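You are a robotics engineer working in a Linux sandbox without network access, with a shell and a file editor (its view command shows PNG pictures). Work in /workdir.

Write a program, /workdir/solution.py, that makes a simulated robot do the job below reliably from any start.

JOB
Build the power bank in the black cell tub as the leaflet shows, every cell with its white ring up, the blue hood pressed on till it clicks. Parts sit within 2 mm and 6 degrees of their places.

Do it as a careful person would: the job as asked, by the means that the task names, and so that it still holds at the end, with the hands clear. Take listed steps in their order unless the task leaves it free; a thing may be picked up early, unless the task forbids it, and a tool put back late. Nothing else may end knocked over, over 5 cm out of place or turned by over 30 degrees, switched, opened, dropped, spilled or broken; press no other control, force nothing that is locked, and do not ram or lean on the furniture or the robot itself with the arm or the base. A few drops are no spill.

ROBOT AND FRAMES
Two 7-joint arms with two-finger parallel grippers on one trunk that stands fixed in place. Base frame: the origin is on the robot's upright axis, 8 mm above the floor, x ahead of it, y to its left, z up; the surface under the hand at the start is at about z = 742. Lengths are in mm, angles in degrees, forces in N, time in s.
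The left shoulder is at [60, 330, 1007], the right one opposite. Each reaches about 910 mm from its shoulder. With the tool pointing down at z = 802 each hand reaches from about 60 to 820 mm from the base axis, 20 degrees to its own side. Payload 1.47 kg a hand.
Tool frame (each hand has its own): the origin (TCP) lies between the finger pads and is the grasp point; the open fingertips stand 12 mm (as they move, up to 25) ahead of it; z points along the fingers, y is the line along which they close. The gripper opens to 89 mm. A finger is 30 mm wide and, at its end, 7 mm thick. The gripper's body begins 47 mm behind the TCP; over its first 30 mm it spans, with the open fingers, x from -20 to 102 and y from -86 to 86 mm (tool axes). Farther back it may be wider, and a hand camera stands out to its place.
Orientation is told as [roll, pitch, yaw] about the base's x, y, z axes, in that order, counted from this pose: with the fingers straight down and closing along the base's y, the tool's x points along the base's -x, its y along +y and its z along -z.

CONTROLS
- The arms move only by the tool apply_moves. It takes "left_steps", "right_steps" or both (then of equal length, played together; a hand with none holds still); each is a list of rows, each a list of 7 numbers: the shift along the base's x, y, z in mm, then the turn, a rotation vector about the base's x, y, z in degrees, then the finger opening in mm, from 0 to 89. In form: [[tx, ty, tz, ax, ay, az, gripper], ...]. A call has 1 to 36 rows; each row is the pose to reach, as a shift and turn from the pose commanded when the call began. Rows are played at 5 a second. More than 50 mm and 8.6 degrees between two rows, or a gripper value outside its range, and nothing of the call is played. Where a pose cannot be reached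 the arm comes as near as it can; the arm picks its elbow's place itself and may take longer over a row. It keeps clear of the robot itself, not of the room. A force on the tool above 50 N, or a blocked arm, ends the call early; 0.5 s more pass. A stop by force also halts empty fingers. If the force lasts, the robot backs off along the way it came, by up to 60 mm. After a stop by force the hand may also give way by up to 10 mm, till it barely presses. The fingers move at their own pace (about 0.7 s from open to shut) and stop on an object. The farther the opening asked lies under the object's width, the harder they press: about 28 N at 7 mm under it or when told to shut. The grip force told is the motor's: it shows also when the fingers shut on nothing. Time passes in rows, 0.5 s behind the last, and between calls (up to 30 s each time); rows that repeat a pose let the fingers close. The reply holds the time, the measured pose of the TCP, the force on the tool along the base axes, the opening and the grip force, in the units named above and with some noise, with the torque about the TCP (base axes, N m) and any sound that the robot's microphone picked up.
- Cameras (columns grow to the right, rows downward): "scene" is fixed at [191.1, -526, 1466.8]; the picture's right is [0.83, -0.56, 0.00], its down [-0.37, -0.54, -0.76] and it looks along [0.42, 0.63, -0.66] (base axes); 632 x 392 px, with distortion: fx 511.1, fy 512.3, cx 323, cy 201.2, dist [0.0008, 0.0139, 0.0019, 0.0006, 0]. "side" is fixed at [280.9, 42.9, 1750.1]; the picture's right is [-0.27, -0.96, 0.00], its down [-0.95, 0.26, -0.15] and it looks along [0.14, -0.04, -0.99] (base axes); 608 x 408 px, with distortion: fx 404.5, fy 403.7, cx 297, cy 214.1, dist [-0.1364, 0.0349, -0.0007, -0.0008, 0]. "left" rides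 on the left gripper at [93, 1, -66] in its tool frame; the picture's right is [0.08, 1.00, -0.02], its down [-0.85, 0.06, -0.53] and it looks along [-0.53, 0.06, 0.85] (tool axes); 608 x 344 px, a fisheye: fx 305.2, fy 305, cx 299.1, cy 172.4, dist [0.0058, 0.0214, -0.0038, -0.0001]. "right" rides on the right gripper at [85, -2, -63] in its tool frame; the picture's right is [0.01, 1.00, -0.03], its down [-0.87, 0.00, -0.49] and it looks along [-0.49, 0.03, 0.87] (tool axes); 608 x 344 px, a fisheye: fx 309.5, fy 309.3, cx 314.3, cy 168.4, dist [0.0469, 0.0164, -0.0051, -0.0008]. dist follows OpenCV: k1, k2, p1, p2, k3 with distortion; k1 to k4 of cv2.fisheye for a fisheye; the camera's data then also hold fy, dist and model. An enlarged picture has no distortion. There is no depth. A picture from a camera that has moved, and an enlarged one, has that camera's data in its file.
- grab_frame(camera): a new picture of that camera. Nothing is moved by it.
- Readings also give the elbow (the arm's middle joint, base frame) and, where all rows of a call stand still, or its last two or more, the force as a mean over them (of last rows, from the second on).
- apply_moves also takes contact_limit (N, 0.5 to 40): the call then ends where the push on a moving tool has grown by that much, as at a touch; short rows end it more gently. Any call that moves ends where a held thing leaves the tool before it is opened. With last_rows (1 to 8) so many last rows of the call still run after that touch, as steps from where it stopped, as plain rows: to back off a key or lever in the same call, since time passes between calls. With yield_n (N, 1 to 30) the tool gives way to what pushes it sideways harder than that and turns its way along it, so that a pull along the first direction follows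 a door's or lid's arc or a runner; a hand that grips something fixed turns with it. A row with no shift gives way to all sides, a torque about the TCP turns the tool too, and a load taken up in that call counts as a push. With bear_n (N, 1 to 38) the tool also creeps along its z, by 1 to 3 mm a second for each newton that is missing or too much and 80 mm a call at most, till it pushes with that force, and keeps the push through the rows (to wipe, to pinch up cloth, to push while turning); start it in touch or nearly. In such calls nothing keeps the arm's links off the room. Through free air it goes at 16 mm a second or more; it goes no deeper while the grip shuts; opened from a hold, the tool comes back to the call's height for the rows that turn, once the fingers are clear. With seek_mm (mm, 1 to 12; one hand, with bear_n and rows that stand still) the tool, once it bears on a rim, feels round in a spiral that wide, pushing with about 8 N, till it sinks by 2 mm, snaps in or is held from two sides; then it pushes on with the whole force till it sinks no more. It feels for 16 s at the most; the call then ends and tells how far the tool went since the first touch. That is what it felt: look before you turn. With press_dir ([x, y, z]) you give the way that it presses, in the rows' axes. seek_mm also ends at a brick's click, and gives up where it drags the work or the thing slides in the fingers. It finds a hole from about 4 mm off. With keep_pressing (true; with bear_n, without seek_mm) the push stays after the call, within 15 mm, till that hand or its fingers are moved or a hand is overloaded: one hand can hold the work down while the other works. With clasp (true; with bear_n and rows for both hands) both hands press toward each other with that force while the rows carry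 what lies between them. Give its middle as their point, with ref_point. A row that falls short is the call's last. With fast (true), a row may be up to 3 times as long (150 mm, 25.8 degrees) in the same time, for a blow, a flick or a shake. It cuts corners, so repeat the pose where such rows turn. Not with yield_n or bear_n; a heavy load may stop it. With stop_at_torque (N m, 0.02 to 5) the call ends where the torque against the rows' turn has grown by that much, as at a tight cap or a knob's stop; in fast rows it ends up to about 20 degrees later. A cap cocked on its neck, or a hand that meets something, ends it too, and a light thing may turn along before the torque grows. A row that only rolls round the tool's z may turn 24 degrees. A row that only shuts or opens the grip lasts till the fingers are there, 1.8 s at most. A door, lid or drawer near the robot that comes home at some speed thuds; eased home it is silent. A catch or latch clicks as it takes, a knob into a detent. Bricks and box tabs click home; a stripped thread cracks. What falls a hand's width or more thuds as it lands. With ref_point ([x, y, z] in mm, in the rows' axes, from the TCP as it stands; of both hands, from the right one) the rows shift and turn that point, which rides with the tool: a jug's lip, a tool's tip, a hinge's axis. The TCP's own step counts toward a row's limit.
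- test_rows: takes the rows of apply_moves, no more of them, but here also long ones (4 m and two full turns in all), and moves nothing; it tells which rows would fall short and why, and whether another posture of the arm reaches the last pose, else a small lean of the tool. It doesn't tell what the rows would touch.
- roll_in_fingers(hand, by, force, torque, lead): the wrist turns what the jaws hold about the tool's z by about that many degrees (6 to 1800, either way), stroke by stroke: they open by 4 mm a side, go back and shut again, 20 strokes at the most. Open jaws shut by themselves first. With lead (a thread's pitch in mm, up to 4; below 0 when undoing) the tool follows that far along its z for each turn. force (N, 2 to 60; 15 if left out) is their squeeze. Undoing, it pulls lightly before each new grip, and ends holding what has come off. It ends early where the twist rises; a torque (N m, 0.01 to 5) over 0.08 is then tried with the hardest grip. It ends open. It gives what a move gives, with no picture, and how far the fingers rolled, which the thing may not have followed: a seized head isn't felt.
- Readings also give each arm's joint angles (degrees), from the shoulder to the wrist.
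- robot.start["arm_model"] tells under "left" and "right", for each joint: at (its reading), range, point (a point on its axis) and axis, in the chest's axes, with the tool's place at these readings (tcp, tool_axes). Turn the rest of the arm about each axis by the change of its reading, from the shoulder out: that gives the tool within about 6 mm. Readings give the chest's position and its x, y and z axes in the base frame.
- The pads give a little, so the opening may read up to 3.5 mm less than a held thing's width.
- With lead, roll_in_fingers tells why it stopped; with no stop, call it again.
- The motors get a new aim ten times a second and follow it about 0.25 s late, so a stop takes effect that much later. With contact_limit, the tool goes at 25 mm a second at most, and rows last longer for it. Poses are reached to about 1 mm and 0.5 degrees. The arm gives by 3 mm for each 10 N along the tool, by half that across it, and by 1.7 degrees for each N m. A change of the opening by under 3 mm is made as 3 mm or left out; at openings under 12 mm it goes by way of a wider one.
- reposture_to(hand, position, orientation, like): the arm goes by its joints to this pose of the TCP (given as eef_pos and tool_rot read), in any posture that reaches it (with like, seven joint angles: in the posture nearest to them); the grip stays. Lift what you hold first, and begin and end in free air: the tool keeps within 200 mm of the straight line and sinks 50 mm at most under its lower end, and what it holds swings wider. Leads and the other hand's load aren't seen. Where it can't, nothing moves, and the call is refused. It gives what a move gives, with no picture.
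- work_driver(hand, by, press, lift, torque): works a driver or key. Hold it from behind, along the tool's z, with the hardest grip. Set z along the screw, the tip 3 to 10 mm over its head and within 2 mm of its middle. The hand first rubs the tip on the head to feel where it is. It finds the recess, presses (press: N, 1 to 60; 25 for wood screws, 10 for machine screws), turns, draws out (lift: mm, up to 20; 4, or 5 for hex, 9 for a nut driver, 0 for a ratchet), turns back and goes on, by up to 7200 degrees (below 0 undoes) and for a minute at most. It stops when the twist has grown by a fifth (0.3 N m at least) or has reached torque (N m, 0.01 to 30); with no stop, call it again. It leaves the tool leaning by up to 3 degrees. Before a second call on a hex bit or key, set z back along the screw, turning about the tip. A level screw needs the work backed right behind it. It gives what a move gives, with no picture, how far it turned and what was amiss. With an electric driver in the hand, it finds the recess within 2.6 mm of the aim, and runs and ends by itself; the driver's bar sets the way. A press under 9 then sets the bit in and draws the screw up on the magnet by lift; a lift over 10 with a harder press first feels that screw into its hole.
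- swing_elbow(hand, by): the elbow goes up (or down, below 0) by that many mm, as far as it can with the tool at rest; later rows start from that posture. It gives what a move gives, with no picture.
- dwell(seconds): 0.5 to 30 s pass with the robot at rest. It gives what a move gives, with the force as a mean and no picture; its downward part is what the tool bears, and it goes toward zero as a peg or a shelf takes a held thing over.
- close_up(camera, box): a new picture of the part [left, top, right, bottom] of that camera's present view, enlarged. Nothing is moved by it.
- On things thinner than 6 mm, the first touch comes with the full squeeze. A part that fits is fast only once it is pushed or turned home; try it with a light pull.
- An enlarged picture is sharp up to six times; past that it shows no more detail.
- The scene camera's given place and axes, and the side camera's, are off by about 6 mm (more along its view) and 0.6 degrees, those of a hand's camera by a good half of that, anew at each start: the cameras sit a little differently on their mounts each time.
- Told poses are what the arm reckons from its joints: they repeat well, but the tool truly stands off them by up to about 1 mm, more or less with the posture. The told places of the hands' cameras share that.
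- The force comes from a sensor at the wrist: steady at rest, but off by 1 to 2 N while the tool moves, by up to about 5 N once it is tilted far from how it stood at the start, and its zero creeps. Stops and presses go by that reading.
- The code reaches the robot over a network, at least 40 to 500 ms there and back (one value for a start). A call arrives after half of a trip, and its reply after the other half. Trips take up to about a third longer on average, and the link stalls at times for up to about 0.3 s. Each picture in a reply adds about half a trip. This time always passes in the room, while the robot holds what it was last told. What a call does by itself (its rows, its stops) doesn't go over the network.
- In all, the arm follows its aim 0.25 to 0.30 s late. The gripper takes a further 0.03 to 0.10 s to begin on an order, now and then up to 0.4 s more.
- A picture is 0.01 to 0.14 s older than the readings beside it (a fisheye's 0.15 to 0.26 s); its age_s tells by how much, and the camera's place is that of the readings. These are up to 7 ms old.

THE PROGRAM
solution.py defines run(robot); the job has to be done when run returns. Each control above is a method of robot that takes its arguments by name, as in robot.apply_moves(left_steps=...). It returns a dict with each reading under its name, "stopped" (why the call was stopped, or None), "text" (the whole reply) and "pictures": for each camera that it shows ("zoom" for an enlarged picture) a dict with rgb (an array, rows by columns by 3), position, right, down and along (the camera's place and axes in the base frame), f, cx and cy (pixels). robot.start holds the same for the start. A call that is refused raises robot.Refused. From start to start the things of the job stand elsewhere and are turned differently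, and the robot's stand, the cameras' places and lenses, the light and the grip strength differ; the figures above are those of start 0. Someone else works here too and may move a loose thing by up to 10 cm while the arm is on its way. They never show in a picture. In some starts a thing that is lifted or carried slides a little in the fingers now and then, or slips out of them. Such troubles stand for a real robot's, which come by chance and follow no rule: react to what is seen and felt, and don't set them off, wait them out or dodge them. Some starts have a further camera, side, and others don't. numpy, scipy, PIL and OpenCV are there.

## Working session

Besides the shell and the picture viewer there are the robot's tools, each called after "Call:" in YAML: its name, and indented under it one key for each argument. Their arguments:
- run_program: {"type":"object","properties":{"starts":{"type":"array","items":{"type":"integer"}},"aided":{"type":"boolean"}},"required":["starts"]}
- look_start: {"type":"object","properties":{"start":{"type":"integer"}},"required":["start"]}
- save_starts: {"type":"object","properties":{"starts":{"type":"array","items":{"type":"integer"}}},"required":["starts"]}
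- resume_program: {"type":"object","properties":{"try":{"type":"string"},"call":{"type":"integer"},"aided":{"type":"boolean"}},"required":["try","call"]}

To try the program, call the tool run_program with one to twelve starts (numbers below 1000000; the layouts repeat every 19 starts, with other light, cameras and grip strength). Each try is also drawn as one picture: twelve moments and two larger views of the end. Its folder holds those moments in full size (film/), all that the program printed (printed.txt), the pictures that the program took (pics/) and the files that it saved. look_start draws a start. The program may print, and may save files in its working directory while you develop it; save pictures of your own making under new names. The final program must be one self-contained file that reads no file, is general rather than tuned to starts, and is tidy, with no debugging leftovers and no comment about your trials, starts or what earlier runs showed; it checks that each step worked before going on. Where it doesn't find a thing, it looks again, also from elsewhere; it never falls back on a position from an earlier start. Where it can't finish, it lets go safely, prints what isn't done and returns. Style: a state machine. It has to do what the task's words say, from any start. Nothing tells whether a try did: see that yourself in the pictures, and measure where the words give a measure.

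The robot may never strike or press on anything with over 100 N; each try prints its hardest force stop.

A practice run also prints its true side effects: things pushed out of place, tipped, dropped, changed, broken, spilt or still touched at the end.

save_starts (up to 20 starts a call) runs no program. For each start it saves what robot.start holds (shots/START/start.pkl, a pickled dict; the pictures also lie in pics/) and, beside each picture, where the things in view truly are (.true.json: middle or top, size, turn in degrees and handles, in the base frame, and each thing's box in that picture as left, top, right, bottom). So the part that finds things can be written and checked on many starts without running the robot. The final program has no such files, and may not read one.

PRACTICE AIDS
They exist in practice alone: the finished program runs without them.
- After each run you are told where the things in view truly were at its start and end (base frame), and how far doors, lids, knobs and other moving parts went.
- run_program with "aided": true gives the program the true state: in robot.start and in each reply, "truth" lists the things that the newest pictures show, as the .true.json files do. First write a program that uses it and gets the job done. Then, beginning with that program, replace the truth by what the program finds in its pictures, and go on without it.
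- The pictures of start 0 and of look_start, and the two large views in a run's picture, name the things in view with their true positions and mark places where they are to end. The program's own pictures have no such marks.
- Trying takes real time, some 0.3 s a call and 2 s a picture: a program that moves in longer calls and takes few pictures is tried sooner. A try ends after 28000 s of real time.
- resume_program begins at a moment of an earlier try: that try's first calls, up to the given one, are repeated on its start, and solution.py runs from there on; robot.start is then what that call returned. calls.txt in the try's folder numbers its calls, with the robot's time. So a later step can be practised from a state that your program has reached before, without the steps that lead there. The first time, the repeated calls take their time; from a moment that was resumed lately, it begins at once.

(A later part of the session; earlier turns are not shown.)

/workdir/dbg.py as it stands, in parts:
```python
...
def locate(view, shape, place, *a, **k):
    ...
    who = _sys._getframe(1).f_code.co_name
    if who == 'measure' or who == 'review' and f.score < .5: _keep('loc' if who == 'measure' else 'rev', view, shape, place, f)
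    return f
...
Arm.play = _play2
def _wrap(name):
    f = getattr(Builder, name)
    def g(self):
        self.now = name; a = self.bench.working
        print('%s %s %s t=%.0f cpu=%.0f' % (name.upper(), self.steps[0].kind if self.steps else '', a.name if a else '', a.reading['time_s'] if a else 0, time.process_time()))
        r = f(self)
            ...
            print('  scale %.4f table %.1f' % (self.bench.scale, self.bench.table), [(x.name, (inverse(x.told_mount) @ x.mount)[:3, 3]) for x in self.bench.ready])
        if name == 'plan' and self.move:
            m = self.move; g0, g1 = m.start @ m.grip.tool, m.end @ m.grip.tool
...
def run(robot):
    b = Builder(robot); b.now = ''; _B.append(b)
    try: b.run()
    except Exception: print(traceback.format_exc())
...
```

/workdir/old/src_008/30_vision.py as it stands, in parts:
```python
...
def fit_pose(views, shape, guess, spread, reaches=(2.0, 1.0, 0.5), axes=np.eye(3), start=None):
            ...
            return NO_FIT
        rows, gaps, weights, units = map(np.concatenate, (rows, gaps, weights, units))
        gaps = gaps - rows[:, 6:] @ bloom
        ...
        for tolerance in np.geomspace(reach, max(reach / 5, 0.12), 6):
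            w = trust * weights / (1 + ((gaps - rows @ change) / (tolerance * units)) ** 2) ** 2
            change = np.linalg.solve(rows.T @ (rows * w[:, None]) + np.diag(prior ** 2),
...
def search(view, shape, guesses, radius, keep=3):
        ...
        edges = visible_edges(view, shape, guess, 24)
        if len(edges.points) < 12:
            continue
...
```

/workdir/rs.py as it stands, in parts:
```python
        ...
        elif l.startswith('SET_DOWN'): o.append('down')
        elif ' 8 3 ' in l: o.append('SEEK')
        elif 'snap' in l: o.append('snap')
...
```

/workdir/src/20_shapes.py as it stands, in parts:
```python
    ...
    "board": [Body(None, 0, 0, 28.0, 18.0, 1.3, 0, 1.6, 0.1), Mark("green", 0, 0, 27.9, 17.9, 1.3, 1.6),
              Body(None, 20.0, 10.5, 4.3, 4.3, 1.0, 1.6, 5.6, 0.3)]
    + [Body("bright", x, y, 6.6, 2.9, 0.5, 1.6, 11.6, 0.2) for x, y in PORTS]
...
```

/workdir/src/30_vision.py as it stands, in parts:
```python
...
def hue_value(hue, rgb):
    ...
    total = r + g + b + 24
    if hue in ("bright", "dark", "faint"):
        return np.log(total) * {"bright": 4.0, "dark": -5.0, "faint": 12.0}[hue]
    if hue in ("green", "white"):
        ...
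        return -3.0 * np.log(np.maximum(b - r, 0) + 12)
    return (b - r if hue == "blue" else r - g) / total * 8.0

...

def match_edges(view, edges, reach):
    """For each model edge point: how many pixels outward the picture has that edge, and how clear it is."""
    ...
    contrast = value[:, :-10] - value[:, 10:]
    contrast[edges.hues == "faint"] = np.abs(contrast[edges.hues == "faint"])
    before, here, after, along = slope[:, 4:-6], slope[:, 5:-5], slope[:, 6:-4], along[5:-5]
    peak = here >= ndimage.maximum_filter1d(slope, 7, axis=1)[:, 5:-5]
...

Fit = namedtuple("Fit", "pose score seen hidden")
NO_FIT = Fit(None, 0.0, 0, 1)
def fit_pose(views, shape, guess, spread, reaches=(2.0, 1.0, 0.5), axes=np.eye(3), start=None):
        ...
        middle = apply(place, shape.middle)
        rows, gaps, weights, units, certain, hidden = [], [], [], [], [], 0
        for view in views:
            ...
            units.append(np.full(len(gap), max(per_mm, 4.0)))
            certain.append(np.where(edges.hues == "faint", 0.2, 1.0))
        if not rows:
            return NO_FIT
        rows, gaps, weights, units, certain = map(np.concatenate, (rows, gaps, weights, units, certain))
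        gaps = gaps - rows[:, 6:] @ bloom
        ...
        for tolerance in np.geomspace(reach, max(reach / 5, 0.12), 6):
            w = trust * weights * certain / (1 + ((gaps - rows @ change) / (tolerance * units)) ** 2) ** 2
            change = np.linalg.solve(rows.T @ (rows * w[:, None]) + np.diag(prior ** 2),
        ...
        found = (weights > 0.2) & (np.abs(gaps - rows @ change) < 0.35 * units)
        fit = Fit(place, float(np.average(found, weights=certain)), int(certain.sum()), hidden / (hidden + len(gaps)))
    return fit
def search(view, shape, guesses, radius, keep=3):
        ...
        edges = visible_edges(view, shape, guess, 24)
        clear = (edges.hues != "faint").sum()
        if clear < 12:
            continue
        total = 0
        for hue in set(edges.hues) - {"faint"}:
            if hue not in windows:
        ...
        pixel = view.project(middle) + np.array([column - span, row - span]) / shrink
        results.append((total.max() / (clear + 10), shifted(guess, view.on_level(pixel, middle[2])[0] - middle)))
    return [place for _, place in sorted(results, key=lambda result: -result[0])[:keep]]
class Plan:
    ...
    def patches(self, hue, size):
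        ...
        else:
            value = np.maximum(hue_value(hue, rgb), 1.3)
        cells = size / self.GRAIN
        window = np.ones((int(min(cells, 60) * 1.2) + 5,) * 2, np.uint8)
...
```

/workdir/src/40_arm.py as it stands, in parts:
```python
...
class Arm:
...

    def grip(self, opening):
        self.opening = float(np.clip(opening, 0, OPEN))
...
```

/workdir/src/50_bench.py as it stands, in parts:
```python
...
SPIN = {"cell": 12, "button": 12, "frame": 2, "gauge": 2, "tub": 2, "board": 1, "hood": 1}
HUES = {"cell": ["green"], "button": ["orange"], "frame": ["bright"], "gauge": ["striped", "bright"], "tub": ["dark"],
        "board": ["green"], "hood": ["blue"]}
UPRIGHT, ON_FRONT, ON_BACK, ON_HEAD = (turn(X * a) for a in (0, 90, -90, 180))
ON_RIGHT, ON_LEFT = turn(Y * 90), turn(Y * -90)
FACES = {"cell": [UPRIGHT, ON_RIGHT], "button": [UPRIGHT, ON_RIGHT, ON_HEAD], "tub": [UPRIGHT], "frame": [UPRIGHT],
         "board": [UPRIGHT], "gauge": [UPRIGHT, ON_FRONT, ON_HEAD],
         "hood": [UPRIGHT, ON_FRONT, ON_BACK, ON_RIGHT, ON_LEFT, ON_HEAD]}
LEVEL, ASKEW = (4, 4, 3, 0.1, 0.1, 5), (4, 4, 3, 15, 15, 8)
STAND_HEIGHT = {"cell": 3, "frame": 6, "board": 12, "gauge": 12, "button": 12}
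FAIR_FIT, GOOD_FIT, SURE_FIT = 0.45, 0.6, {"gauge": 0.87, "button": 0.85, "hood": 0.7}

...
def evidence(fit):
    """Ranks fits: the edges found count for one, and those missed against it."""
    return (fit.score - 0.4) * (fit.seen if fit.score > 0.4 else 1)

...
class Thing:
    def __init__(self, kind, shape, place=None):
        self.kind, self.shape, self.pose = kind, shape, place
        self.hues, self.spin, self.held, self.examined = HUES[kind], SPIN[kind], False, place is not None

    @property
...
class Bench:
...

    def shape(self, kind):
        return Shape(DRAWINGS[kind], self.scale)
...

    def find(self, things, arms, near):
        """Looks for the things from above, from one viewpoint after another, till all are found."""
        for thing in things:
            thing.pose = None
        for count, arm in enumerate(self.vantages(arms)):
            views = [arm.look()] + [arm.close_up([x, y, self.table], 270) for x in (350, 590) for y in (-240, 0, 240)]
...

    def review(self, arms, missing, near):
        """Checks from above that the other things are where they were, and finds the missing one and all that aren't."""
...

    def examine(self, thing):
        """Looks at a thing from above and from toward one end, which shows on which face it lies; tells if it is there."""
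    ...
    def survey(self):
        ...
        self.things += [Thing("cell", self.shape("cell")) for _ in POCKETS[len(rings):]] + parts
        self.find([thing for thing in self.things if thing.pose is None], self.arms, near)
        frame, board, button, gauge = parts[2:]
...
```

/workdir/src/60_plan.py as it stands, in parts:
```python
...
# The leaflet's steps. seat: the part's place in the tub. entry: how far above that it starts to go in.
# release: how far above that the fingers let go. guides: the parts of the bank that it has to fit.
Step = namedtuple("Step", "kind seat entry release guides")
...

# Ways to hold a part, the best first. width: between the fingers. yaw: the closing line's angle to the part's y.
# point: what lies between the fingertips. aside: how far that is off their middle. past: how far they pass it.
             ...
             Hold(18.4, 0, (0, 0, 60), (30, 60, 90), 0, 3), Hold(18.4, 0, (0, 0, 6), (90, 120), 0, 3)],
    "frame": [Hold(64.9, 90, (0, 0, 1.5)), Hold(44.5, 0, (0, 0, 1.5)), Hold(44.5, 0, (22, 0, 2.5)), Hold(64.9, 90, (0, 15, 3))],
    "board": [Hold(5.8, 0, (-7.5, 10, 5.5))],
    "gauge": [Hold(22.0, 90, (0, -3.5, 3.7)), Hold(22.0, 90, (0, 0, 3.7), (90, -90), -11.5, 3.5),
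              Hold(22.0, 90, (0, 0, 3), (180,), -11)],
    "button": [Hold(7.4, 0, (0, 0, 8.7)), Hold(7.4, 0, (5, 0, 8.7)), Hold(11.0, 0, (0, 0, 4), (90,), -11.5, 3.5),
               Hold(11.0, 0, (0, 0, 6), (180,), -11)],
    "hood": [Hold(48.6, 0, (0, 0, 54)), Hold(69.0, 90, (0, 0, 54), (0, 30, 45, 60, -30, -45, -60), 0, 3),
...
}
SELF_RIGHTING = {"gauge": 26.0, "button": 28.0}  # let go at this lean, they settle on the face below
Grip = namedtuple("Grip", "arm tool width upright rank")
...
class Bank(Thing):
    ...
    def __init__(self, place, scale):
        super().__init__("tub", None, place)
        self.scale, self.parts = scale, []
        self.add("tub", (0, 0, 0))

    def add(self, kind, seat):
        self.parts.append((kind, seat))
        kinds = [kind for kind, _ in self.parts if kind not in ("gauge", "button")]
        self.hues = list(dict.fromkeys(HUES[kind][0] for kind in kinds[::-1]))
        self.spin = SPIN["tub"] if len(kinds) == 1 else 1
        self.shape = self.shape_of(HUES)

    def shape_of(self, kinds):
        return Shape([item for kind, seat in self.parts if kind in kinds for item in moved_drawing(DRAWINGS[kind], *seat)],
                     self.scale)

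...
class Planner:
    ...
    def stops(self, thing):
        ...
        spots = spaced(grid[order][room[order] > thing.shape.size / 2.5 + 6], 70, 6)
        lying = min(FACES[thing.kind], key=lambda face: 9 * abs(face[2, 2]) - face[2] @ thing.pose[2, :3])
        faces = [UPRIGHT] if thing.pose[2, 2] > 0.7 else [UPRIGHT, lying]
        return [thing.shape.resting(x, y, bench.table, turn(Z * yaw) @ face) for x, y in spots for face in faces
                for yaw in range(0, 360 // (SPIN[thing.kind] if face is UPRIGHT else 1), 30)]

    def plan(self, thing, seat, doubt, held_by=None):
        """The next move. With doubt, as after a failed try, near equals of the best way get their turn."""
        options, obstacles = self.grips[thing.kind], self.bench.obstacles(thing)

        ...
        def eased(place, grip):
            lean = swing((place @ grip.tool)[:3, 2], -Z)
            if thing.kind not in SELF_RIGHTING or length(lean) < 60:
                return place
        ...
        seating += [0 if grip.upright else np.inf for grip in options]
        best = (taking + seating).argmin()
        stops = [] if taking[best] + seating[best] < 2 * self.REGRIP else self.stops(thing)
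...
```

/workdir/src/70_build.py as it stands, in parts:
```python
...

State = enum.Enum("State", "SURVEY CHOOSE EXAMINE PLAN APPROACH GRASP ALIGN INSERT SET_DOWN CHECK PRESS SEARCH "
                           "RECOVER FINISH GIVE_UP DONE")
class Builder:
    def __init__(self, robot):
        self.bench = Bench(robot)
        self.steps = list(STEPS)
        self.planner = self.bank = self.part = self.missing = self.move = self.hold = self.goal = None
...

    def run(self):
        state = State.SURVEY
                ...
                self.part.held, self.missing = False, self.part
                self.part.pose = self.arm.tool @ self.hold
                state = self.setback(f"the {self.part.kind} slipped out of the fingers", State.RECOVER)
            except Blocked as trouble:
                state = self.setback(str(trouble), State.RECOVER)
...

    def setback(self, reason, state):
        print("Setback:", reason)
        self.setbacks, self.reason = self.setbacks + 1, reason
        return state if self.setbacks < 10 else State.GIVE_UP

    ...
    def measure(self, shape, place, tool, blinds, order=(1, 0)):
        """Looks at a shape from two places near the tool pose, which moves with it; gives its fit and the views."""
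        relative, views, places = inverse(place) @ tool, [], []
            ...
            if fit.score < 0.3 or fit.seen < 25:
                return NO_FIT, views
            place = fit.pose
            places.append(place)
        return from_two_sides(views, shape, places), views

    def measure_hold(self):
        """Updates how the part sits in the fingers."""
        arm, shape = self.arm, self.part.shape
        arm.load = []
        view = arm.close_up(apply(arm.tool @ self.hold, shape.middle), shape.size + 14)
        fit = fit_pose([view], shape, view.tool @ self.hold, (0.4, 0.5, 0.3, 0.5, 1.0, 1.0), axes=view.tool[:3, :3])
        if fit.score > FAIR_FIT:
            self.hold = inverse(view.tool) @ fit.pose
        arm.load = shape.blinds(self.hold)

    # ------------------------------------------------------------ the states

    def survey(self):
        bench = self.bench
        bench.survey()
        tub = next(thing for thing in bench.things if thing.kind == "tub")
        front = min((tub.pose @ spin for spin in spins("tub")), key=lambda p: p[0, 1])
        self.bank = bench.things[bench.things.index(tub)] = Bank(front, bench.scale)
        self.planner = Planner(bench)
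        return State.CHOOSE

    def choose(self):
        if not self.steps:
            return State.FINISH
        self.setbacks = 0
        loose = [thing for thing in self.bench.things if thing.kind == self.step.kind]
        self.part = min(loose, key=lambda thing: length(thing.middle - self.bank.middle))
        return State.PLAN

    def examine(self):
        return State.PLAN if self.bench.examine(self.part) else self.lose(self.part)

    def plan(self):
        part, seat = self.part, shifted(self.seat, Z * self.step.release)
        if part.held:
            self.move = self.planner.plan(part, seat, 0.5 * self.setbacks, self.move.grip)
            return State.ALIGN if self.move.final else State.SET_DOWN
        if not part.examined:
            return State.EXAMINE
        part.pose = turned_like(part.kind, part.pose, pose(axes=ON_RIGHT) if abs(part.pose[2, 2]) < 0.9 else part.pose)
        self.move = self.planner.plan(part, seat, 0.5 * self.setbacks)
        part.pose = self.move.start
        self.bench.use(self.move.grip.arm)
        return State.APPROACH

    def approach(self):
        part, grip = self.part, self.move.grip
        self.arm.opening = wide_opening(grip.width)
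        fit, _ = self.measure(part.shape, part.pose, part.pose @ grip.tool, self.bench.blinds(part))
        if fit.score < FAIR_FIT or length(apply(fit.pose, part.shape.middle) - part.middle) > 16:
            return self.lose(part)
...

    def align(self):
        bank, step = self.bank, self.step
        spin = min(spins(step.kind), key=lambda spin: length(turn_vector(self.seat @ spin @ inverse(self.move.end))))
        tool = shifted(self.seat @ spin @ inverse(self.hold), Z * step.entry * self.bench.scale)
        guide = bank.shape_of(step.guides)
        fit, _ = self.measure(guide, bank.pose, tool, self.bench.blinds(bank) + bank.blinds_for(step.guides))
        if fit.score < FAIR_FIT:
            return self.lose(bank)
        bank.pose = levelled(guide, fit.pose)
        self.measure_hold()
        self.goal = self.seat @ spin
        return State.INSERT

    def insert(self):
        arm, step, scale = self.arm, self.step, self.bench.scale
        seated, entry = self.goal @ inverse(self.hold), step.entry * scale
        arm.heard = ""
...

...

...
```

View /tmp/m.png

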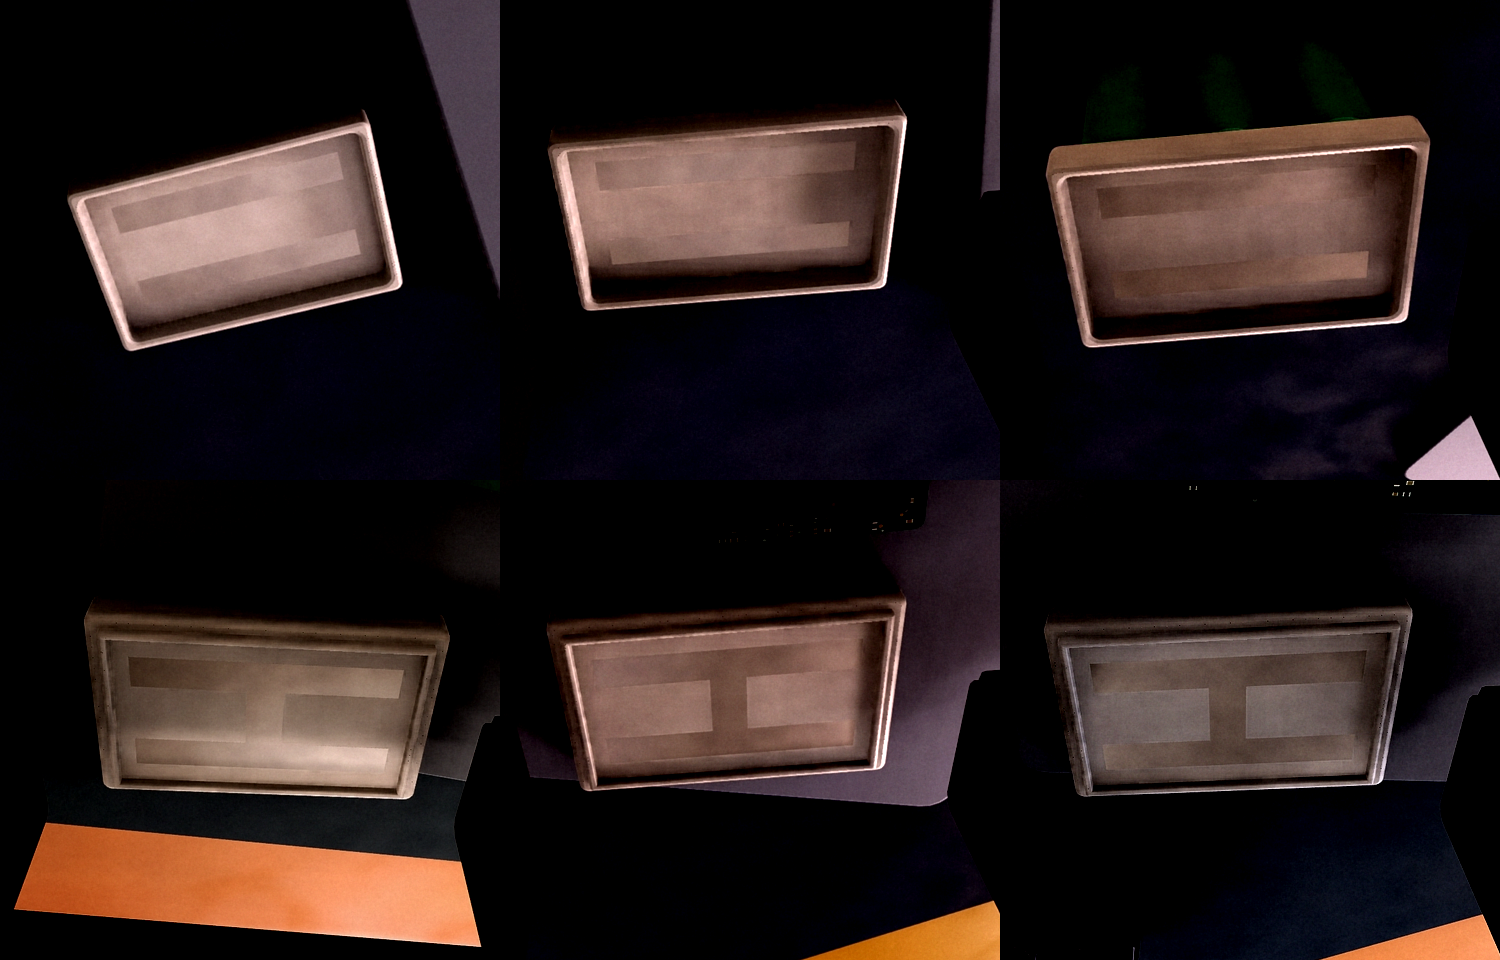

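```bash
cd /workdir && cat > a.py <<'E'
from off import *
base=[Body("bright", 0, 0, 32.45, 22.25, 1.8, 0, 7.0, 0.4)]+fence("bright", 0, 0, 29.6, 19.6, 7.0, 9.2)
H=[Mark("faint", 0, y, 25.0, 3.5, 0.1, z, f) for y in (-10.2, 10.2) for z,f in ((7.3,1),(5,-1))]
_h=hue_value
def hue_value(h,rgb): return -_h('faint',rgb) if h=='faint' else _h(h,rgb)
import off; off.hue_value=hue_value
src=open('src/30_vision.py').read(); 
sets=[('014_start3',54,55,.0),('014_start3',56,57,0)]
for run in sorted(glob.glob('runs/01[0-8]*')):
    run=run[5:]
    try: sets+=[(run,p[4],p[5],p[3]) for p in pairs(run) if p[1]=='frame' and p[0] in('APPROACH','CHECK') and (run,p[4])!=('014_start3',56)]
    except Exception as e: pass
s3=pairs('014_start3')[0][3]
for mode in ('abs','signed'):
  if mode=='signed':
    i=src.index('def match_edges'); exec(src[i:src.index('Fit = name')].replace('np.abs(contrast[edges.hues == "faint"])','contrast[edges.hues == "faint"]'),off.__dict__)
  for name,D in (('rims',base+[Mark("faint",0,0,28.3,18.3,.2,9.1),Mark("faint",0,0,30.75,20.55,1.5,0.1,-1)]),):
    print(mode,name)
    for run,a,b,s in sets:
        try: (v,_,_,P),(w,_,_,Q)=load(run,a),load(run,b)
        except Exception as e: continue
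        S=Shape(D,s or s3); o=[]
        for F in (pose(),pose([0,0,7*(s or s3)],ON_HEAD)):
            f=off.fit_pose([v,w],S,Q@F,LEVEL); o.append('%.2f %4.0f'%(f.score,evidence(f)))
        print('  ',run,a,*o,sep=' | ')
E
python a.py
```

```text
abs rims
   | 014_start3 | 54 | 0.77  142 | 0.76  137
   | 014_start3 | 56 | 0.92  178 | 0.96  210
   | 013_start1 | 51 | 0.94  188 | 0.94  208
   | 013_start1 | 56 | 0.82  145 | 0.74  129
   | 013_start6 | 59 | 0.94  185 | 0.89  185
   | 013_start6 | 71 | 0.88  166 | 0.85  169
   | 014_start0 | 50 | 0.99  202 | 0.94  203
   | 014_start0 | 55 | 0.98  199 | 0.96  210
   | 014_start3 | 51 | 0.94  185 | 0.93  199
   | 018_start1 | 14 | 0.96  194 | 0.93  202
signed rims
   | 014_start3 | 54 | 0.73  128 | 0.85  170
   | 014_start3 | 56 | 0.89  168 | 0.92  195
   | 013_start1 | 51 | 0.95  192 | 0.91  194
   | 013_start1 | 56 | 0.83  150 | 0.72  123
   | 013_start6 | 59 | 0.93  185 | 0.87  177
   | 013_start6 | 71 | 0.88  166 | 0.80  151
   | 014_start0 | 50 | 0.99  202 | 0.92  194
   | 014_start0 | 55 | 0.98  199 | 0.93  199
   | 014_start3 | 51 | 0.94  185 | 0.88  181
   | 018_start1 | 14 | 0.96  194 | 0.91  194
```

```bash
cd /workdir && python - <<'E'
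s=open('a.py').read()
s=s.replace("for mode in ('abs','signed'):","for mode in ('signed',):").replace('''(('rims',base+[Mark("faint",0,0,28.3,18.3,.2,9.1),Mark("faint",0,0,30.75,20.55,1.5,0.1,-1)]),)''','''[(str(k),base+[Mark("dark",0,0,30.75+k,20.55+k,1.5,0.1,-1)]) for k in (-.2,.1)]+[('both',base+[Mark("dark",0,0,28.3,18.3,.2,9.1),Mark("dark",0,0,30.75,20.55,1.5,0.1,-1)])]''')
open('a.py','w').write(s)
E
python a.py
```

```text
signed -0.2
   | 014_start3 | 54 | 0.82  141 | 0.83  264
   | 014_start3 | 56 | 1.00  173 | 0.84  272
   | 013_start1 | 51 | 0.98  170 | 0.66  164
   | 013_start1 | 56 | 0.82  122 | 0.58  110
   | 013_start6 | 59 | 0.94  155 | 0.68  173
   | 013_start6 | 71 | 0.91  146 | 0.71  187
   | 014_start0 | 50 | 1.00  172 | 0.74  205
   | 014_start0 | 55 | 1.00  172 | 0.77  227
   | 014_start3 | 51 | 0.97  164 | 0.74  205
   | 018_start1 | 14 | 0.98  167 | 0.67  169
signed 0.1
   | 014_start3 | 54 | 0.82  141 | 0.70  189
   | 014_start3 | 56 | 1.00  173 | 0.78  235
   | 013_start1 | 51 | 0.98  170 | 0.72  202
   | 013_start1 | 56 | 0.82  122 | 0.58  113
   | 013_start6 | 59 | 0.94  155 | 0.73  203
   | 013_start6 | 71 | 0.91  146 | 0.66  159
   | 014_start0 | 50 | 1.00  172 | 0.73  204
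   | 014_start0 | 55 | 1.00  172 | 0.78  233
   | 014_start3 | 51 | 0.97  164 | 0.66  159
   | 018_start1 | 14 | 0.98  167 | 0.73  204
signed both
   | 014_start3 | 54 | 0.57  102 | 0.73  206
   | 014_start3 | 56 | 0.60  113 | 0.79  242
   | 013_start1 | 51 | 0.92  302 | 0.70  187
   | 013_start1 | 56 | 0.83  249 | 0.60  125
   | 013_start6 | 59 | 0.93  303 | 0.72  198
   | 013_start6 | 71 | 0.85  262 | 0.65  156
   | 014_start0 | 50 | 0.96  322 | 0.74  204
   | 014_start0 | 55 | 0.94  310 | 0.79  235
   | 014_start3 | 51 | 0.85  259 | 0.66  157
   | 018_start1 | 14 | 0.94  311 | 0.73  206
```

```bash
cd /workdir && python - <<'E'
from ed import sub
sub('20',
('    "frame": [','    "board"'),'''    "frame": [Body("bright", 0, 0, 32.45, 22.25, 1.8, 0, 7.0, 0.4), Mark("dark", 0, 0, 28.3, 18.3, 0.2, 9.1),
              Mark("dark", 0, 0, 30.55, 20.35, 1.5, 0.1, -1)] + fence("bright", 0, 0, 29.6, 19.6, 7.0, 9.2),
''',
'''              Body(None, 20.0, 10.5, 4.3, 4.3, 1.0, 1.6, 5.6, 0.3)]''','''              Mark("olive", 0, 0, 28.0, 18.0, 1.3, 0.3, -1), Body(None, 20.0, 10.5, 4.3, 4.3, 1.0, 1.6, 5.6, 0.3)]''')
sub('30',
'''    if hue in ("bright", "dark", "faint"):
        return np.log(total) * {"bright": 4.0, "dark": -5.0, "faint": 12.0}[hue]''',
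'''    if hue in ("bright", "dark"):
        return np.log(total) * (4.0 if hue == "bright" else -5.0)''',
'''    return (b - r if hue == "blue" else r - g) / total * 8.0''','''    if hue == "olive":
        return (g - np.maximum(r, b)) / total * 14.0
    return (b - r if hue == "blue" else r - g) / total * 8.0''',
'''    contrast[edges.hues == "faint"] = np.abs(contrast[edges.hues == "faint"])
''','',
'rows, gaps, weights, units, certain, hidden = [], [], [], [], [], 0','rows, gaps, weights, units, hidden = [], [], [], [], 0',
'''            certain.append(np.where(edges.hues == "faint", 0.2, 1.0))
''','',
'rows, gaps, weights, units, certain = map(np.concatenate, (rows, gaps, weights, units, certain))','rows, gaps, weights, units = map(np.concatenate, (rows, gaps, weights, units))',
'weights * certain /','weights /',
'float(np.average(found, weights=certain)), int(certain.sum())','float(found.mean()), len(gaps)',
'''        clear = (edges.hues != "faint").sum()
        if clear < 12:''','        if len(edges.points) < 12:',' - {"faint"}','','(clear + 10)','(len(edges.points) + 10)',
'''        else:
            value = np.maximum(hue_value(hue, rgb), 1.3)''','''        else:
            value = np.maximum(hue_value(hue, rgb), -0.3 if hue == "olive" else 1.3)''')
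sub('50',
'"board": ["green"], "hood"','"board": ["green", "olive"], "hood"',
('FACES = {','         "hood": [UPRIGHT, ON_FRONT, ON_BACK'),'''FACES = {"cell": [UPRIGHT, ON_RIGHT, ON_HEAD], "button": [UPRIGHT, ON_RIGHT, ON_HEAD], "frame": [UPRIGHT, ON_HEAD],
         "board": [UPRIGHT, turn(X * 162), turn(X * -117)], "gauge": [UPRIGHT, ON_FRONT, ON_HEAD], "tub": [UPRIGHT],
''',
'"hood": 0.7}','"hood": 0.7, "frame": 0.52}',
'''    return (fit.score - 0.4) * (fit.seen if fit.score > 0.4 else 1)''','''    if fit.score <= 0.4:
        return fit.score - 0.4
    return (fit.score - 0.4) * fit.seen * (1.1 if fit.pose[2, 2] > 0.9 else 1.0)''',
'the edges found count for one, and those missed against it.','the edges found count for one and those missed against it; in doubt a thing stands upright.',
('    def review(','    def examine'),'''    def gone(self, thing, *apart_from):
        """Tells whether the working hand's camera shows the thing's place without it."""
        view = self.working.close_up(thing.middle, thing.shape.size + 30).behind(self.blinds(thing, *apart_from))
        fit = locate(view, thing.shape, thing.pose, 4)
        return fit.score < 0.4 and fit.hidden < 0.6

    def review(self, arms, missing):
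        """Checks from above that the other things are where they were; finds the missing one and all that aren't."""
        next(self.vantages(arms), None)
        near, missing.pose = missing.middle, None
        doubtful = [thing for thing in self.others() if self.gone(thing)]
        self.find([missing] + [thing for thing in doubtful if thing.kind != "tub"], arms, near)
        for thing in doubtful:
            if thing.kind == "tub" and self.gone(thing):
                self.find([thing], arms, thing.middle)

''',
'''        for thing in things:
            thing.pose = None
''','''        for thing in things:
            thing.pose, thing.examined = None, False
''')
sub('60',
('    "frame": [Hold','    "gauge": [Hold'),'''    "frame": [Hold(64.9, 90, (0, 0, 1.5)), Hold(44.5, 0, (0, 0, 1.5)), Hold(44.5, 0, (22, 0, 2.5)),
              Hold(64.9, 90, (0, 15, 3)), Hold(44.5, 0, (23, 0, 8.2), (113,), -15),
              Hold(44.5, 0, (15, 0, 6), (180,)), Hold(64.9, 90, (0, 10, 6), (180,))],
    "board": [Hold(5.8, 0, (-7.5, 10, 5.5)), Hold(56.0, 90, (0, 12, 0.8), (100, 162), -6, 3),
              Hold(56.0, 90, (0, -12, 0.8), (-100,), -6, 3)],
''',
'SELF_RIGHTING = {"gauge": 26.0, "button": 28.0}  # let go at this lean, they settle on the face below',
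'''# Let go on the table at these leans, the parts settle on the face below.
SELF_RIGHTING = {"gauge": 26.0, "button": 28.0, "frame": 70.0, "board": 65.0}''',
('        lying = min(FACES','        return [thing.shape.resting'),'''        faces = [UPRIGHT]
        for sidelong in (0, 9) if thing.pose[2, 2] < 0.7 else ():
            face = max(FACES[thing.kind], key=lambda face: face[2] @ thing.pose[2, :3] + sidelong * (abs(face[2, 2]) < 0.1))
            faces += [face] * all(face is not other for other in faces)
''',
('    def plan(self, thing, seat','        options, obstacles'),'''    def plan(self, thing, seat, doubt, held_by=None, by_table=False):
        """The next move, or None. With doubt, as after a failed try, near equals of the best way get their turn."""
''',
'''            if thing.kind not in SELF_RIGHTING or length(lean) < 60:''','''            if thing.kind not in SELF_RIGHTING or length(lean) < 70 or place[2, 2] < -0.3:''',
('        best = (taking + seating).argmin()',None),'''        direct = taking + seating + (np.inf if by_table else 0)
        stops = self.stops(thing) if direct.min() > 2 * self.REGRIP else []
        if stops:
            setting, places = zip(*(self.efforts(thing, stop, narrow_opening, obstacles, eased=eased) for stop in stops))
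            retaking = np.array([self.efforts(thing, stop, wide_opening, obstacles)[0] for stop in stops])
            onward = seating
            for _ in range(3):
                by_stop = np.array(setting) + (retaking + onward).min(1, keepdims=True) + self.REGRIP
                onward = np.minimum(seating, by_stop.min(0))
            stop, best = np.unravel_index((taking + by_stop).argmin(), by_stop.shape)
            if taking[best] + by_stop[stop, best] < direct.min():
                return Move(options[best], starts[best], places[stop][best], False)
        best = direct.argmin()
        return Move(options[best], starts[best], ends[best], True) if np.isfinite(direct[best]) else None
''',
('        self.scale, self.parts = scale, []','    def shape_of'),'''        self.scale, self.parts = scale, []
        self.fill([])

    def fill(self, steps):
        self.parts = [("tub", (0, 0, 0))] + [(step.kind, step.seat) for step in steps]
        kinds = [kind for kind, _ in self.parts if kind not in ("gauge", "button")]
        self.hues = list(dict.fromkeys(HUES[kind][0] for kind in kinds[::-1]))
        self.spin, self.shape = 1 if steps else SPIN["tub"], self.shape_of(HUES)

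    def seat(self, step):
        return self.pose @ pose(np.array(step.seat) * self.scale)

''')
sub('40','''    def grip(self, opening):''','''    def seek(self):
        """Feels round in a small spiral till the held part sinks in."""
        self.play([self.aim] * 3, bear_n=8, seek_mm=3)
        self.aim, self.calm = self.tool, 1

    def grip(self, opening):''')
sub('70',
('        self.steps = list(STEPS)','    def run(self)'),'''        self.done, self.setbacks, self.jams, self.reason = [], 0, 0, ""
        self.step = self.planner = self.bank = self.part = self.missing = self.move = self.hold = self.goal = None

    @property
    def remaining(self):
        return [step for step in STEPS if step not in self.done]

    @property
    def arm(self):
        return self.bench.working

''',
('    def measure_hold(self)','    # ------------------------------------------------------------ the states'),'''    def measure_hold(self):
        """Updates how the part sits in the fingers, between which it may have slid or turned."""
        arm, shape = self.arm, self.part.shape
        arm.load = []
        view = arm.close_up(apply(arm.tool @ self.hold, shape.middle), shape.size + 20)
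        place, axes = view.tool @ self.hold, view.tool[:3, :3]
        fit = fit_pose([view], shape, place, (0.4, 0.5, 0.3, 0.5, 1.0, 1.0), axes=axes)
        starts = [view.tool @ pose([x, 0, z], turn(Y * a)) @ self.hold
                  for x, z in ((0, 0), (3, 3), (-3, -3)) for a in (0, -8, 8)]
        slid = best_fit(fit_pose([view], shape, place, (3, 0.5, 3, 0.5, 10, 1.0), (4.0, 2.0, 1.0, 0.5), axes, start)
                        for start in starts)
        fit = slid if slid.score > fit.score + 0.15 else fit
        if fit.score > FAIR_FIT:
            self.hold = inverse(view.tool) @ fit.pose
        arm.load = shape.blinds(self.hold)

    # ------------------------------------------------------------ handling

    def next_move(self, part, by_table=False):
        if not part.held and abs(part.pose[2, 2]) < 0.9:
            part.pose = turned_like(part.kind, part.pose, pose(axes=ON_RIGHT))
        seat = shifted(self.bank.seat(self.step), Z * self.step.release)
        return self.planner.plan(part, seat, 0.5 * self.setbacks, self.move.grip if part.held else None, by_table)

    def let_go(self):
        arm, part = self.arm, self.part
        if arm.force[2] > 2:
            arm.back_off(0.3 * arm.force[2] - 0.3)
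        part.pose, part.held = arm.tool @ self.hold, False
        arm.holding, arm.load = False, []
        arm.grip(narrow_opening(self.move.grip.width))
        arm.line(self.clear_above(shifted(arm.aim, 8 * Z)), stride=8)

    def tick_off(self):
        self.bench.things.remove(self.part)
        self.done = [step for step in STEPS if step in (*self.done, self.step)]
        self.bank.fill(self.done)
        self.setbacks = self.jams = 0
        return State.CHOOSE

''',
('    def choose(self)','    def examine'),'''    def choose(self):
        if not self.remaining:
            return State.FINISH
        self.step = self.remaining[0]
        loose = [thing for thing in self.bench.things if thing.kind == self.step.kind]
        self.part = min(loose, key=lambda thing: length(thing.middle - self.bank.middle))
        return State.PLAN

''',
('    def plan(self):','    def approach'),'''    def plan(self):
        if self.part.held:
            move = self.next_move(self.part, by_table=self.jams > 1 or self.step != self.remaining[0])
            self.move = move or self.move
            return State.ALIGN if self.move.final else State.SET_DOWN
        alike = [thing for thing in self.bench.things if thing.kind == self.step.kind]
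        for self.part in sorted(alike, key=lambda thing: length(thing.middle - self.bank.middle)):
            if not self.part.examined:
                return State.EXAMINE
            move = self.next_move(self.part)
            if move:
                self.move, self.part.pose, self.jams = move, move.start, 0
                self.bench.use(move.grip.arm)
                return State.APPROACH
        self.part.examined = False
        return self.setback(f"no hand can bring the {self.step.kind} to its seat", State.PLAN, weight=4)

''',
'''    def setback(self, reason, state):''','''    def setback(self, reason, state, weight=1):''','self.setbacks + 1, reason','self.setbacks + weight, reason','self.setbacks < 10','self.setbacks < 14',
('    def align(self)','    def set_down'),'''    def align(self):
        bank, step = self.bank, self.step
        spin = min(spins(step.kind), key=lambda spin: length(turn_vector(bank.seat(step) @ spin @ inverse(self.move.end))))
        tool = shifted(bank.seat(step) @ spin @ inverse(self.hold), Z * step.entry * self.bench.scale)
        guide = bank.shape_of(step.guides)
        fit = self.measure(guide, bank.pose, tool, self.bench.blinds(bank) + bank.blinds_for(step.guides))
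        if fit.score < FAIR_FIT:
            return self.lose(bank)
        bank.pose = levelled(guide, fit.pose, within=30)
        self.measure_hold()
        self.goal = bank.seat(step) @ spin
        return State.INSERT

    def insert(self):
        arm, step = self.arm, self.step
        seated, entry = self.goal @ inverse(self.hold), step.entry * self.bench.scale

        def height():
            return arm.tool[2, 3] - seated[2, 3]

        def sink(to, stride, limit):
            arm.line(shifted(arm.aim, Z * (to - height())), stride=stride, settle=1, contact_limit=limit)

        arm.heard = ""
        arm.line(shifted(seated, Z * height()), stride=5)
        if not arm.line(shifted(seated, Z * (entry + 2.5)), stride=4, settle=2, contact_limit=4):
            arm.line(shifted(seated, Z * (entry - 3.5)), stride=0.8, settle=1, contact_limit=4)
        for _ in range(3):
            if step.home < height() < entry - 1.2:
                sink(step.release or -1.0, 2, 6)
            stopped_at = height()
            if stopped_at > step.home:
                arm.seek()
            if height() > stopped_at - 1.5:
                break
        if height() > step.home:
            arm.back_off(entry + 16 - height())
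            self.jams += 1
            return self.setback(f"the {step.kind} didn't go in", State.PLAN)
        self.let_go()
        return State.CHECK

''',
('    def check(self)',None),'''    def check(self):
        part = self.part
        fit = self.measure(part.shape, self.goal, self.goal @ inverse(self.hold), self.bench.blinds(part), (0, 1))
        if fit.score < FAIR_FIT:
            return self.lose(part)
        part.pose = fit.pose
        off = part.middle - apply(self.goal, part.shape.middle)
        if length(off[:2]) < 7 and angle_between(fit.pose[:3, 2], Z) < 5.5:
            if part.kind == "hood" or part.kind == "cell" and off[2] > 2:
                return State.PRESS
            if off[2] <= 2:
                return self.tick_off()
        part.examined = False
        return self.setback(f"the {part.kind} doesn't sit in its place", State.PLAN)

    def press(self):
        """Pushes on the part's top with shut fingers, giving way sideways, till it clicks or goes no deeper."""
        arm, part = self.arm, self.part
        tool = min((pose(part.top + Z * tip_reach(0), self.bank.pose[:3, :3] @ turn(Z * yaw) @ DOWN) for yaw in (90, -90)),
                   key=arm.strain)
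        arm.opening = 0.0
        self.go(shifted(tool, 20 * Z))
        free = arm.force
        arm.line(shifted(tool, -3 * Z), stride=2, contact_limit=4)
        for _ in range(24):
            push = arm.force - free
            if push[2] > (15 if "snap" in arm.heard else 41):
                break
            arm.aim = arm.tool
            arm.play([shifted(arm.aim, [0.12 * push[0], 0.12 * push[1], -2.0 if push[2] < 34 else -1.0])] * 2)
        proud = arm.tool[2, 3] - tip_reach(0) - self.goal[2, 3] - part.shape.height
        arm.back_off(45)
        if "snap" in arm.heard or proud < (2.0 if part.kind == "cell" else 0.8):
            return self.tick_off()
        self.jams += 1
        return self.setback(f"the {part.kind} didn't go home", State.CHECK if self.jams < 2 else State.PLAN)

    def search(self):
        """Finds what is missing, and takes back the steps whose parts have been knocked off the bank."""
        bench, bank = self.bench, self.bank
        arms = [self.arm] if self.part.held else bench.ready
        bench.review(arms, self.missing)
        self.missing = None
        for step in self.done[:len(POCKETS) - 1:-1]:
            part = Thing(step.kind, bench.shape(step.kind), bank.seat(step))
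            if bench.gone(part, bank):
                self.done.remove(step)
                bank.fill(self.done)
                bench.things.append(part)
                bench.find([part], arms, bank.middle)
            elif step.kind == "board":
                break
        return State.PLAN if self.part.held else State.CHOOSE

    def recover(self):
        """Takes the push off the hand, opens it if it is empty, and lifts it clear."""
        arm = self.arm
        if arm:
            if length(arm.force) > 8:
                arm.back_off(0.3 * length(arm.force))
            if self.move and not arm.holding:
                arm.grip(wide_opening(self.move.grip.width))
            arm.back_off(max(10, self.bench.table + 160 - arm.aim[2, 3]))
        if not self.bank:
            return State.SURVEY
        return State.SEARCH if self.missing else State.PLAN if arm.holding else State.CHOOSE

    def finish(self):
        self.bench.park(self.arm)
        print("The power bank is built.")
        return State.DONE

    def give_up(self):
        with contextlib.suppress(Blocked, Slipped):
            if self.part and self.part.held:
                self.move = self.next_move(self.part, by_table=True) or self.move._replace(end=self.move.start)
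                self.set_down()
        with contextlib.suppress(Blocked, Slipped):
            if self.arm:
                self.bench.park(self.arm)
        print("Not done:", ", ".join(step.kind for step in self.remaining), "-", self.reason)
        return State.DONE


def run(robot):
    Builder(robot).run()
''',
'; gives its fit and the views.','.','return NO_FIT, views','return NO_FIT','places), views','places)','fit, _ = self.measure','fit = self.measure',
'''        self.part.examined = False
        return State.PLAN
''','''        self.part.examined = False
        return State.CHOOSE
''')
E
grep -n "missing" src/*.py
```

```text
src/50_bench.py:290:    def review(self, arms, missing):
src/50_bench.py:291:        """Checks from above that the other things are where they were; finds the missing one and all that aren't."""
src/50_bench.py:293:        near, missing.pose = missing.middle, None
src/50_bench.py:295:        self.find([missing] + [thing for thing in doubtful if thing.kind != "tub"], arms, near)
src/70_build.py:13:        self.step = self.planner = self.bank = self.part = self.missing = self.move = self.hold = self.goal = None
src/70_build.py:29:                self.part.held, self.missing = False, self.part
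src/70_build.py:43:        self.missing = thing
src/70_build.py:281:        """Finds what is missing, and takes back the steps whose parts have been knocked off the bank."""
src/70_build.py:284:        bench.review(arms, self.missing)
src/70_build.py:285:        self.missing = None
src/70_build.py:308:        return State.SEARCH if self.missing else State.PLAN if arm.holding else State.CHOOSE
```

```bash
cd /workdir && python - <<'E'
from ed import sub
sub('50',
'''    @property
    def middle(self):''','''    def forget(self):
        self.last_seen, self.pose, self.held, self.examined = self.middle, None, False, False

    @property
    def middle(self):''',
'''        self.hues, self.spin, self.held, self.examined = HUES[kind], SPIN[kind], False, place is not None
''','''        self.hues, self.spin = HUES[kind], SPIN[kind]
        self.last_seen, self.held, self.examined = None, False, place is not None
''',
'''    def shape(self, kind):''','''    @property
    def lost(self):
        return [thing for thing in self.things if thing.pose is None]

    def shape(self, kind):''',
('    def find(self','    def gone'),'''    def find(self, arms, near=None):
        """Looks for the lost things from above, from one viewpoint after another, till all are found."""
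        for count, arm in enumerate(self.vantages(arms) if self.lost else ()):
            views = [arm.look()] + [arm.close_up([x, y, self.table], 270) for x in (350, 590) for y in (-240, 0, 240)]
            for thing in self.lost:
                near = near if thing.last_seen is None else thing.last_seen
                thing.pose = self.spot(thing, arm, views, near, count >= 2)
                near = near if thing.pose is None else (near + thing.middle) / 2
            if not self.lost:
                break
        if self.lost:
            raise Stuck("not found: " + ", ".join(thing.kind for thing in self.lost))

''',
('    def review(','    def examine'),'''    def review(self, arms):
        """Finds the lost things, then checks that the others are where they were and finds those that aren't."""
        known = self.others()
        self.find(arms)
        for thing in [thing for thing in known if self.gone(thing)]:
            thing.forget()
        self.find(arms)

''',
'self.find([thing for thing in self.things if thing.pose is None], self.arms, near)','self.find(self.arms, near)',
'''        if fit.score > FAIR_FIT:
            thing.pose, thing.examined = levelled(thing.shape, fit.pose), True
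        return''','''        thing.examined = fit.score > FAIR_FIT
        if thing.examined:
            thing.pose = levelled(thing.shape, fit.pose)
        return''')
sub('60',
('# release: how far','# Ways to hold'),'''# release: how far above it the fingers let go. slack: how far above it the part may stop and still be in.
# guides: the parts of the bank that it has to fit.
Step = namedtuple("Step", "kind seat entry release slack guides")
STEPS = [Step("cell", (x, y, 3.0), 27.0, 14.5, 20.0, ("tub",)) for x, y in POCKETS] + [
    Step("frame", (0, 0, 63.0), 5.0, 0, 2.2, ("tub", "cell")),
    Step("board", (0, 0, 70.0), 2.2, 0, 1.2, ("frame",)),
    Step("gauge", (*GAUGE_SEAT, 71.6), 2.7, 0, 1.4, ("board",)),
    Step("button", (*BUTTON_SEAT, 71.6), 2.7, 0, 1.4, ("board",)),
    Step("hood", (0, 0, 8.8), 61.2, 0, 7.0, ("frame", "board", "gauge", "button"))]

''')
sub('70',
'if step.home < height() < entry','if step.release + 0.8 < height() < entry','step.home','step.slack',
'self.missing = self.move','self.move',
('                self.part.held, self.missing','                state = self.setback(f"the {self.part.kind} slipped'),'''                self.part.pose = self.arm.tool @ self.hold
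                self.part.forget()
''',
'        self.missing = thing\n','        thing.forget()\n',
'''        bench.review(arms, self.missing)
        self.missing = None
''','''        bench.review(arms)
''',
'''                bench.find([part], arms, bank.middle)''','''                part.forget()
                bench.find(arms)''',
'if self.missing else','if self.bench.lost else',
'''        self.part.examined = False
        return State.CHOOSE
''','''        self.part.examined = False
        self.regrips += 1
        if self.regrips > 10:
            raise Stuck(f"the {self.part.kind} can't be turned upright")
        return State.CHOOSE
''',
'self.done, self.setbacks, self.jams, self.reason = [], 0, 0, ""','self.done, self.reason = [], ""\n        self.setbacks = self.jams = self.regrips = 0',
'self.setbacks = self.jams = 0','self.setbacks = self.jams = self.regrips = 0',
'''        with contextlib.suppress(Blocked, Slipped):
            if self.part and''','''        with contextlib.suppress(Blocked, Slipped, Stuck):
            if self.part and''',
'self.next_move(self.part, by_table=True) or self.move._replace(end=self.move.start)','self.move._replace(end=self.move.start)',
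'''        if "snap" in arm.heard or proud < (2.0 if part.kind == "cell" else 0.8):''','''        if proud < (2.0 if part.kind == "cell" or "snap" in arm.heard else -0.3):''')
sub('dbg.py',"self.steps[0].kind if self.steps else ''","self.step.kind if self.step else ''","who == 'review'","who == 'gone'",
"        if name == 'plan' and self.move:","""        if name == 'check' and self.part.pose is not None:
            off = inverse(self.goal) @ self.part.pose; print('RESULT', self.part.kind, self.part.middle - apply(self.goal, self.part.shape.middle), turn_vector(off).round(1))
        if name == 'examine' and self.part.pose is not None: print('  EXAMINED', self.part.middle, 'axis', self.part.pose[:3, 2], _true(self.part.kind, self.part.middle))
        if name == 'plan' and r in (State.APPROACH, State.ALIGN, State.SET_DOWN):""",
"def _wrap(name):",'''_T = []
def _true(kind, near):
    c = [t for t in _T if t['name'].endswith(kind)]
    if not c: return ''
    t = min(c, key=lambda t: length(np.array(t['centre']) - near)); return 'true-est %s tilt %s' % ((np.array(t['centre']) - near).round(1), t.get('tilt'))
_mh = Builder.measure_hold
def _mh2(self):
    h = self.hold; _mh(self); m = self.part.shape.middle; d = apply(self.hold, m) - apply(h, m); a = turn_vector(self.hold @ inverse(h))
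    P = self.arm.tool @ self.hold
    print('  SLID' if length(d) > 2 or length(a) > 3 else '  hold', d.round(1), a.round(1), 'tilt %.0f' % angle_between(P[:3, 2], Z), _true(self.part.kind, apply(P, m)))
Builder.measure_hold = _mh2
DROPS = {}
_go = Builder.go
def _go2(self, target):
    a = self.arm; n = STEPS.index(self.step)
    if a.holding and self.now == 'align' and n in DROPS:
        share, lean = DROPS.pop(n); rng = np.random.default_rng(int(self.bench.table * 100) + n)
        at = a.aim[:3, 3] + (target - a.aim)[:3, 3] * share; at[2] = max(target[2, 3] * (share > .9), self.bench.table + 135 + 50 * (self.part.shape.height > 50))
        R = a.aim[:3, :3]
        if lean:
            at[:2] = self.planner.stops(self.part)[0][:2, 3]
            R = min((turn(Z * y) @ DOWN @ turn(Y * lean) for y in range(0, 360, 20)), key=lambda R: a.strain(pose(at, R)) + rng.random())
        a.travel(self.clear_above(pose(at, R), 15), self.bench.table + (230 if lean else 150))
        a.holding, a.load = False, []; a.grip(a.width + 14); a.pause(1.5); print('DROPPED', self.part.kind, at.round(), lean); raise Slipped()
    return _go(self, target)
Builder.go = _go2
def _wrap(name):''',
"    b = Builder(robot); b.now = ''; _B.append(b)\n","""    cu = robot.close_up
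    class R:
        def __getattr__(s, n): return getattr(robot, n)
        def close_up(s, **k):
            r = cu(**k); _T[:] = r.get('truth') or []; return r
    b = Builder(R()); b.now = ''; _B.append(b)
    if 'setup' in globals(): setup(b, np.random.default_rng(int(abs(sum(robot.start['left_eef_pos'])) * 10) + int(robot.start['pictures']['scene']['rgb'].sum())))
""")
sub('rs.py',"        elif ' 8 3 '","        elif l.startswith('DROPPED'): o.append('DROP'+l.split()[-1])\n        elif 'SLID' in l: o.append('SLID')\n        elif ' 8 3 '")
E
./mk.sh
```

```text
(no output)
```

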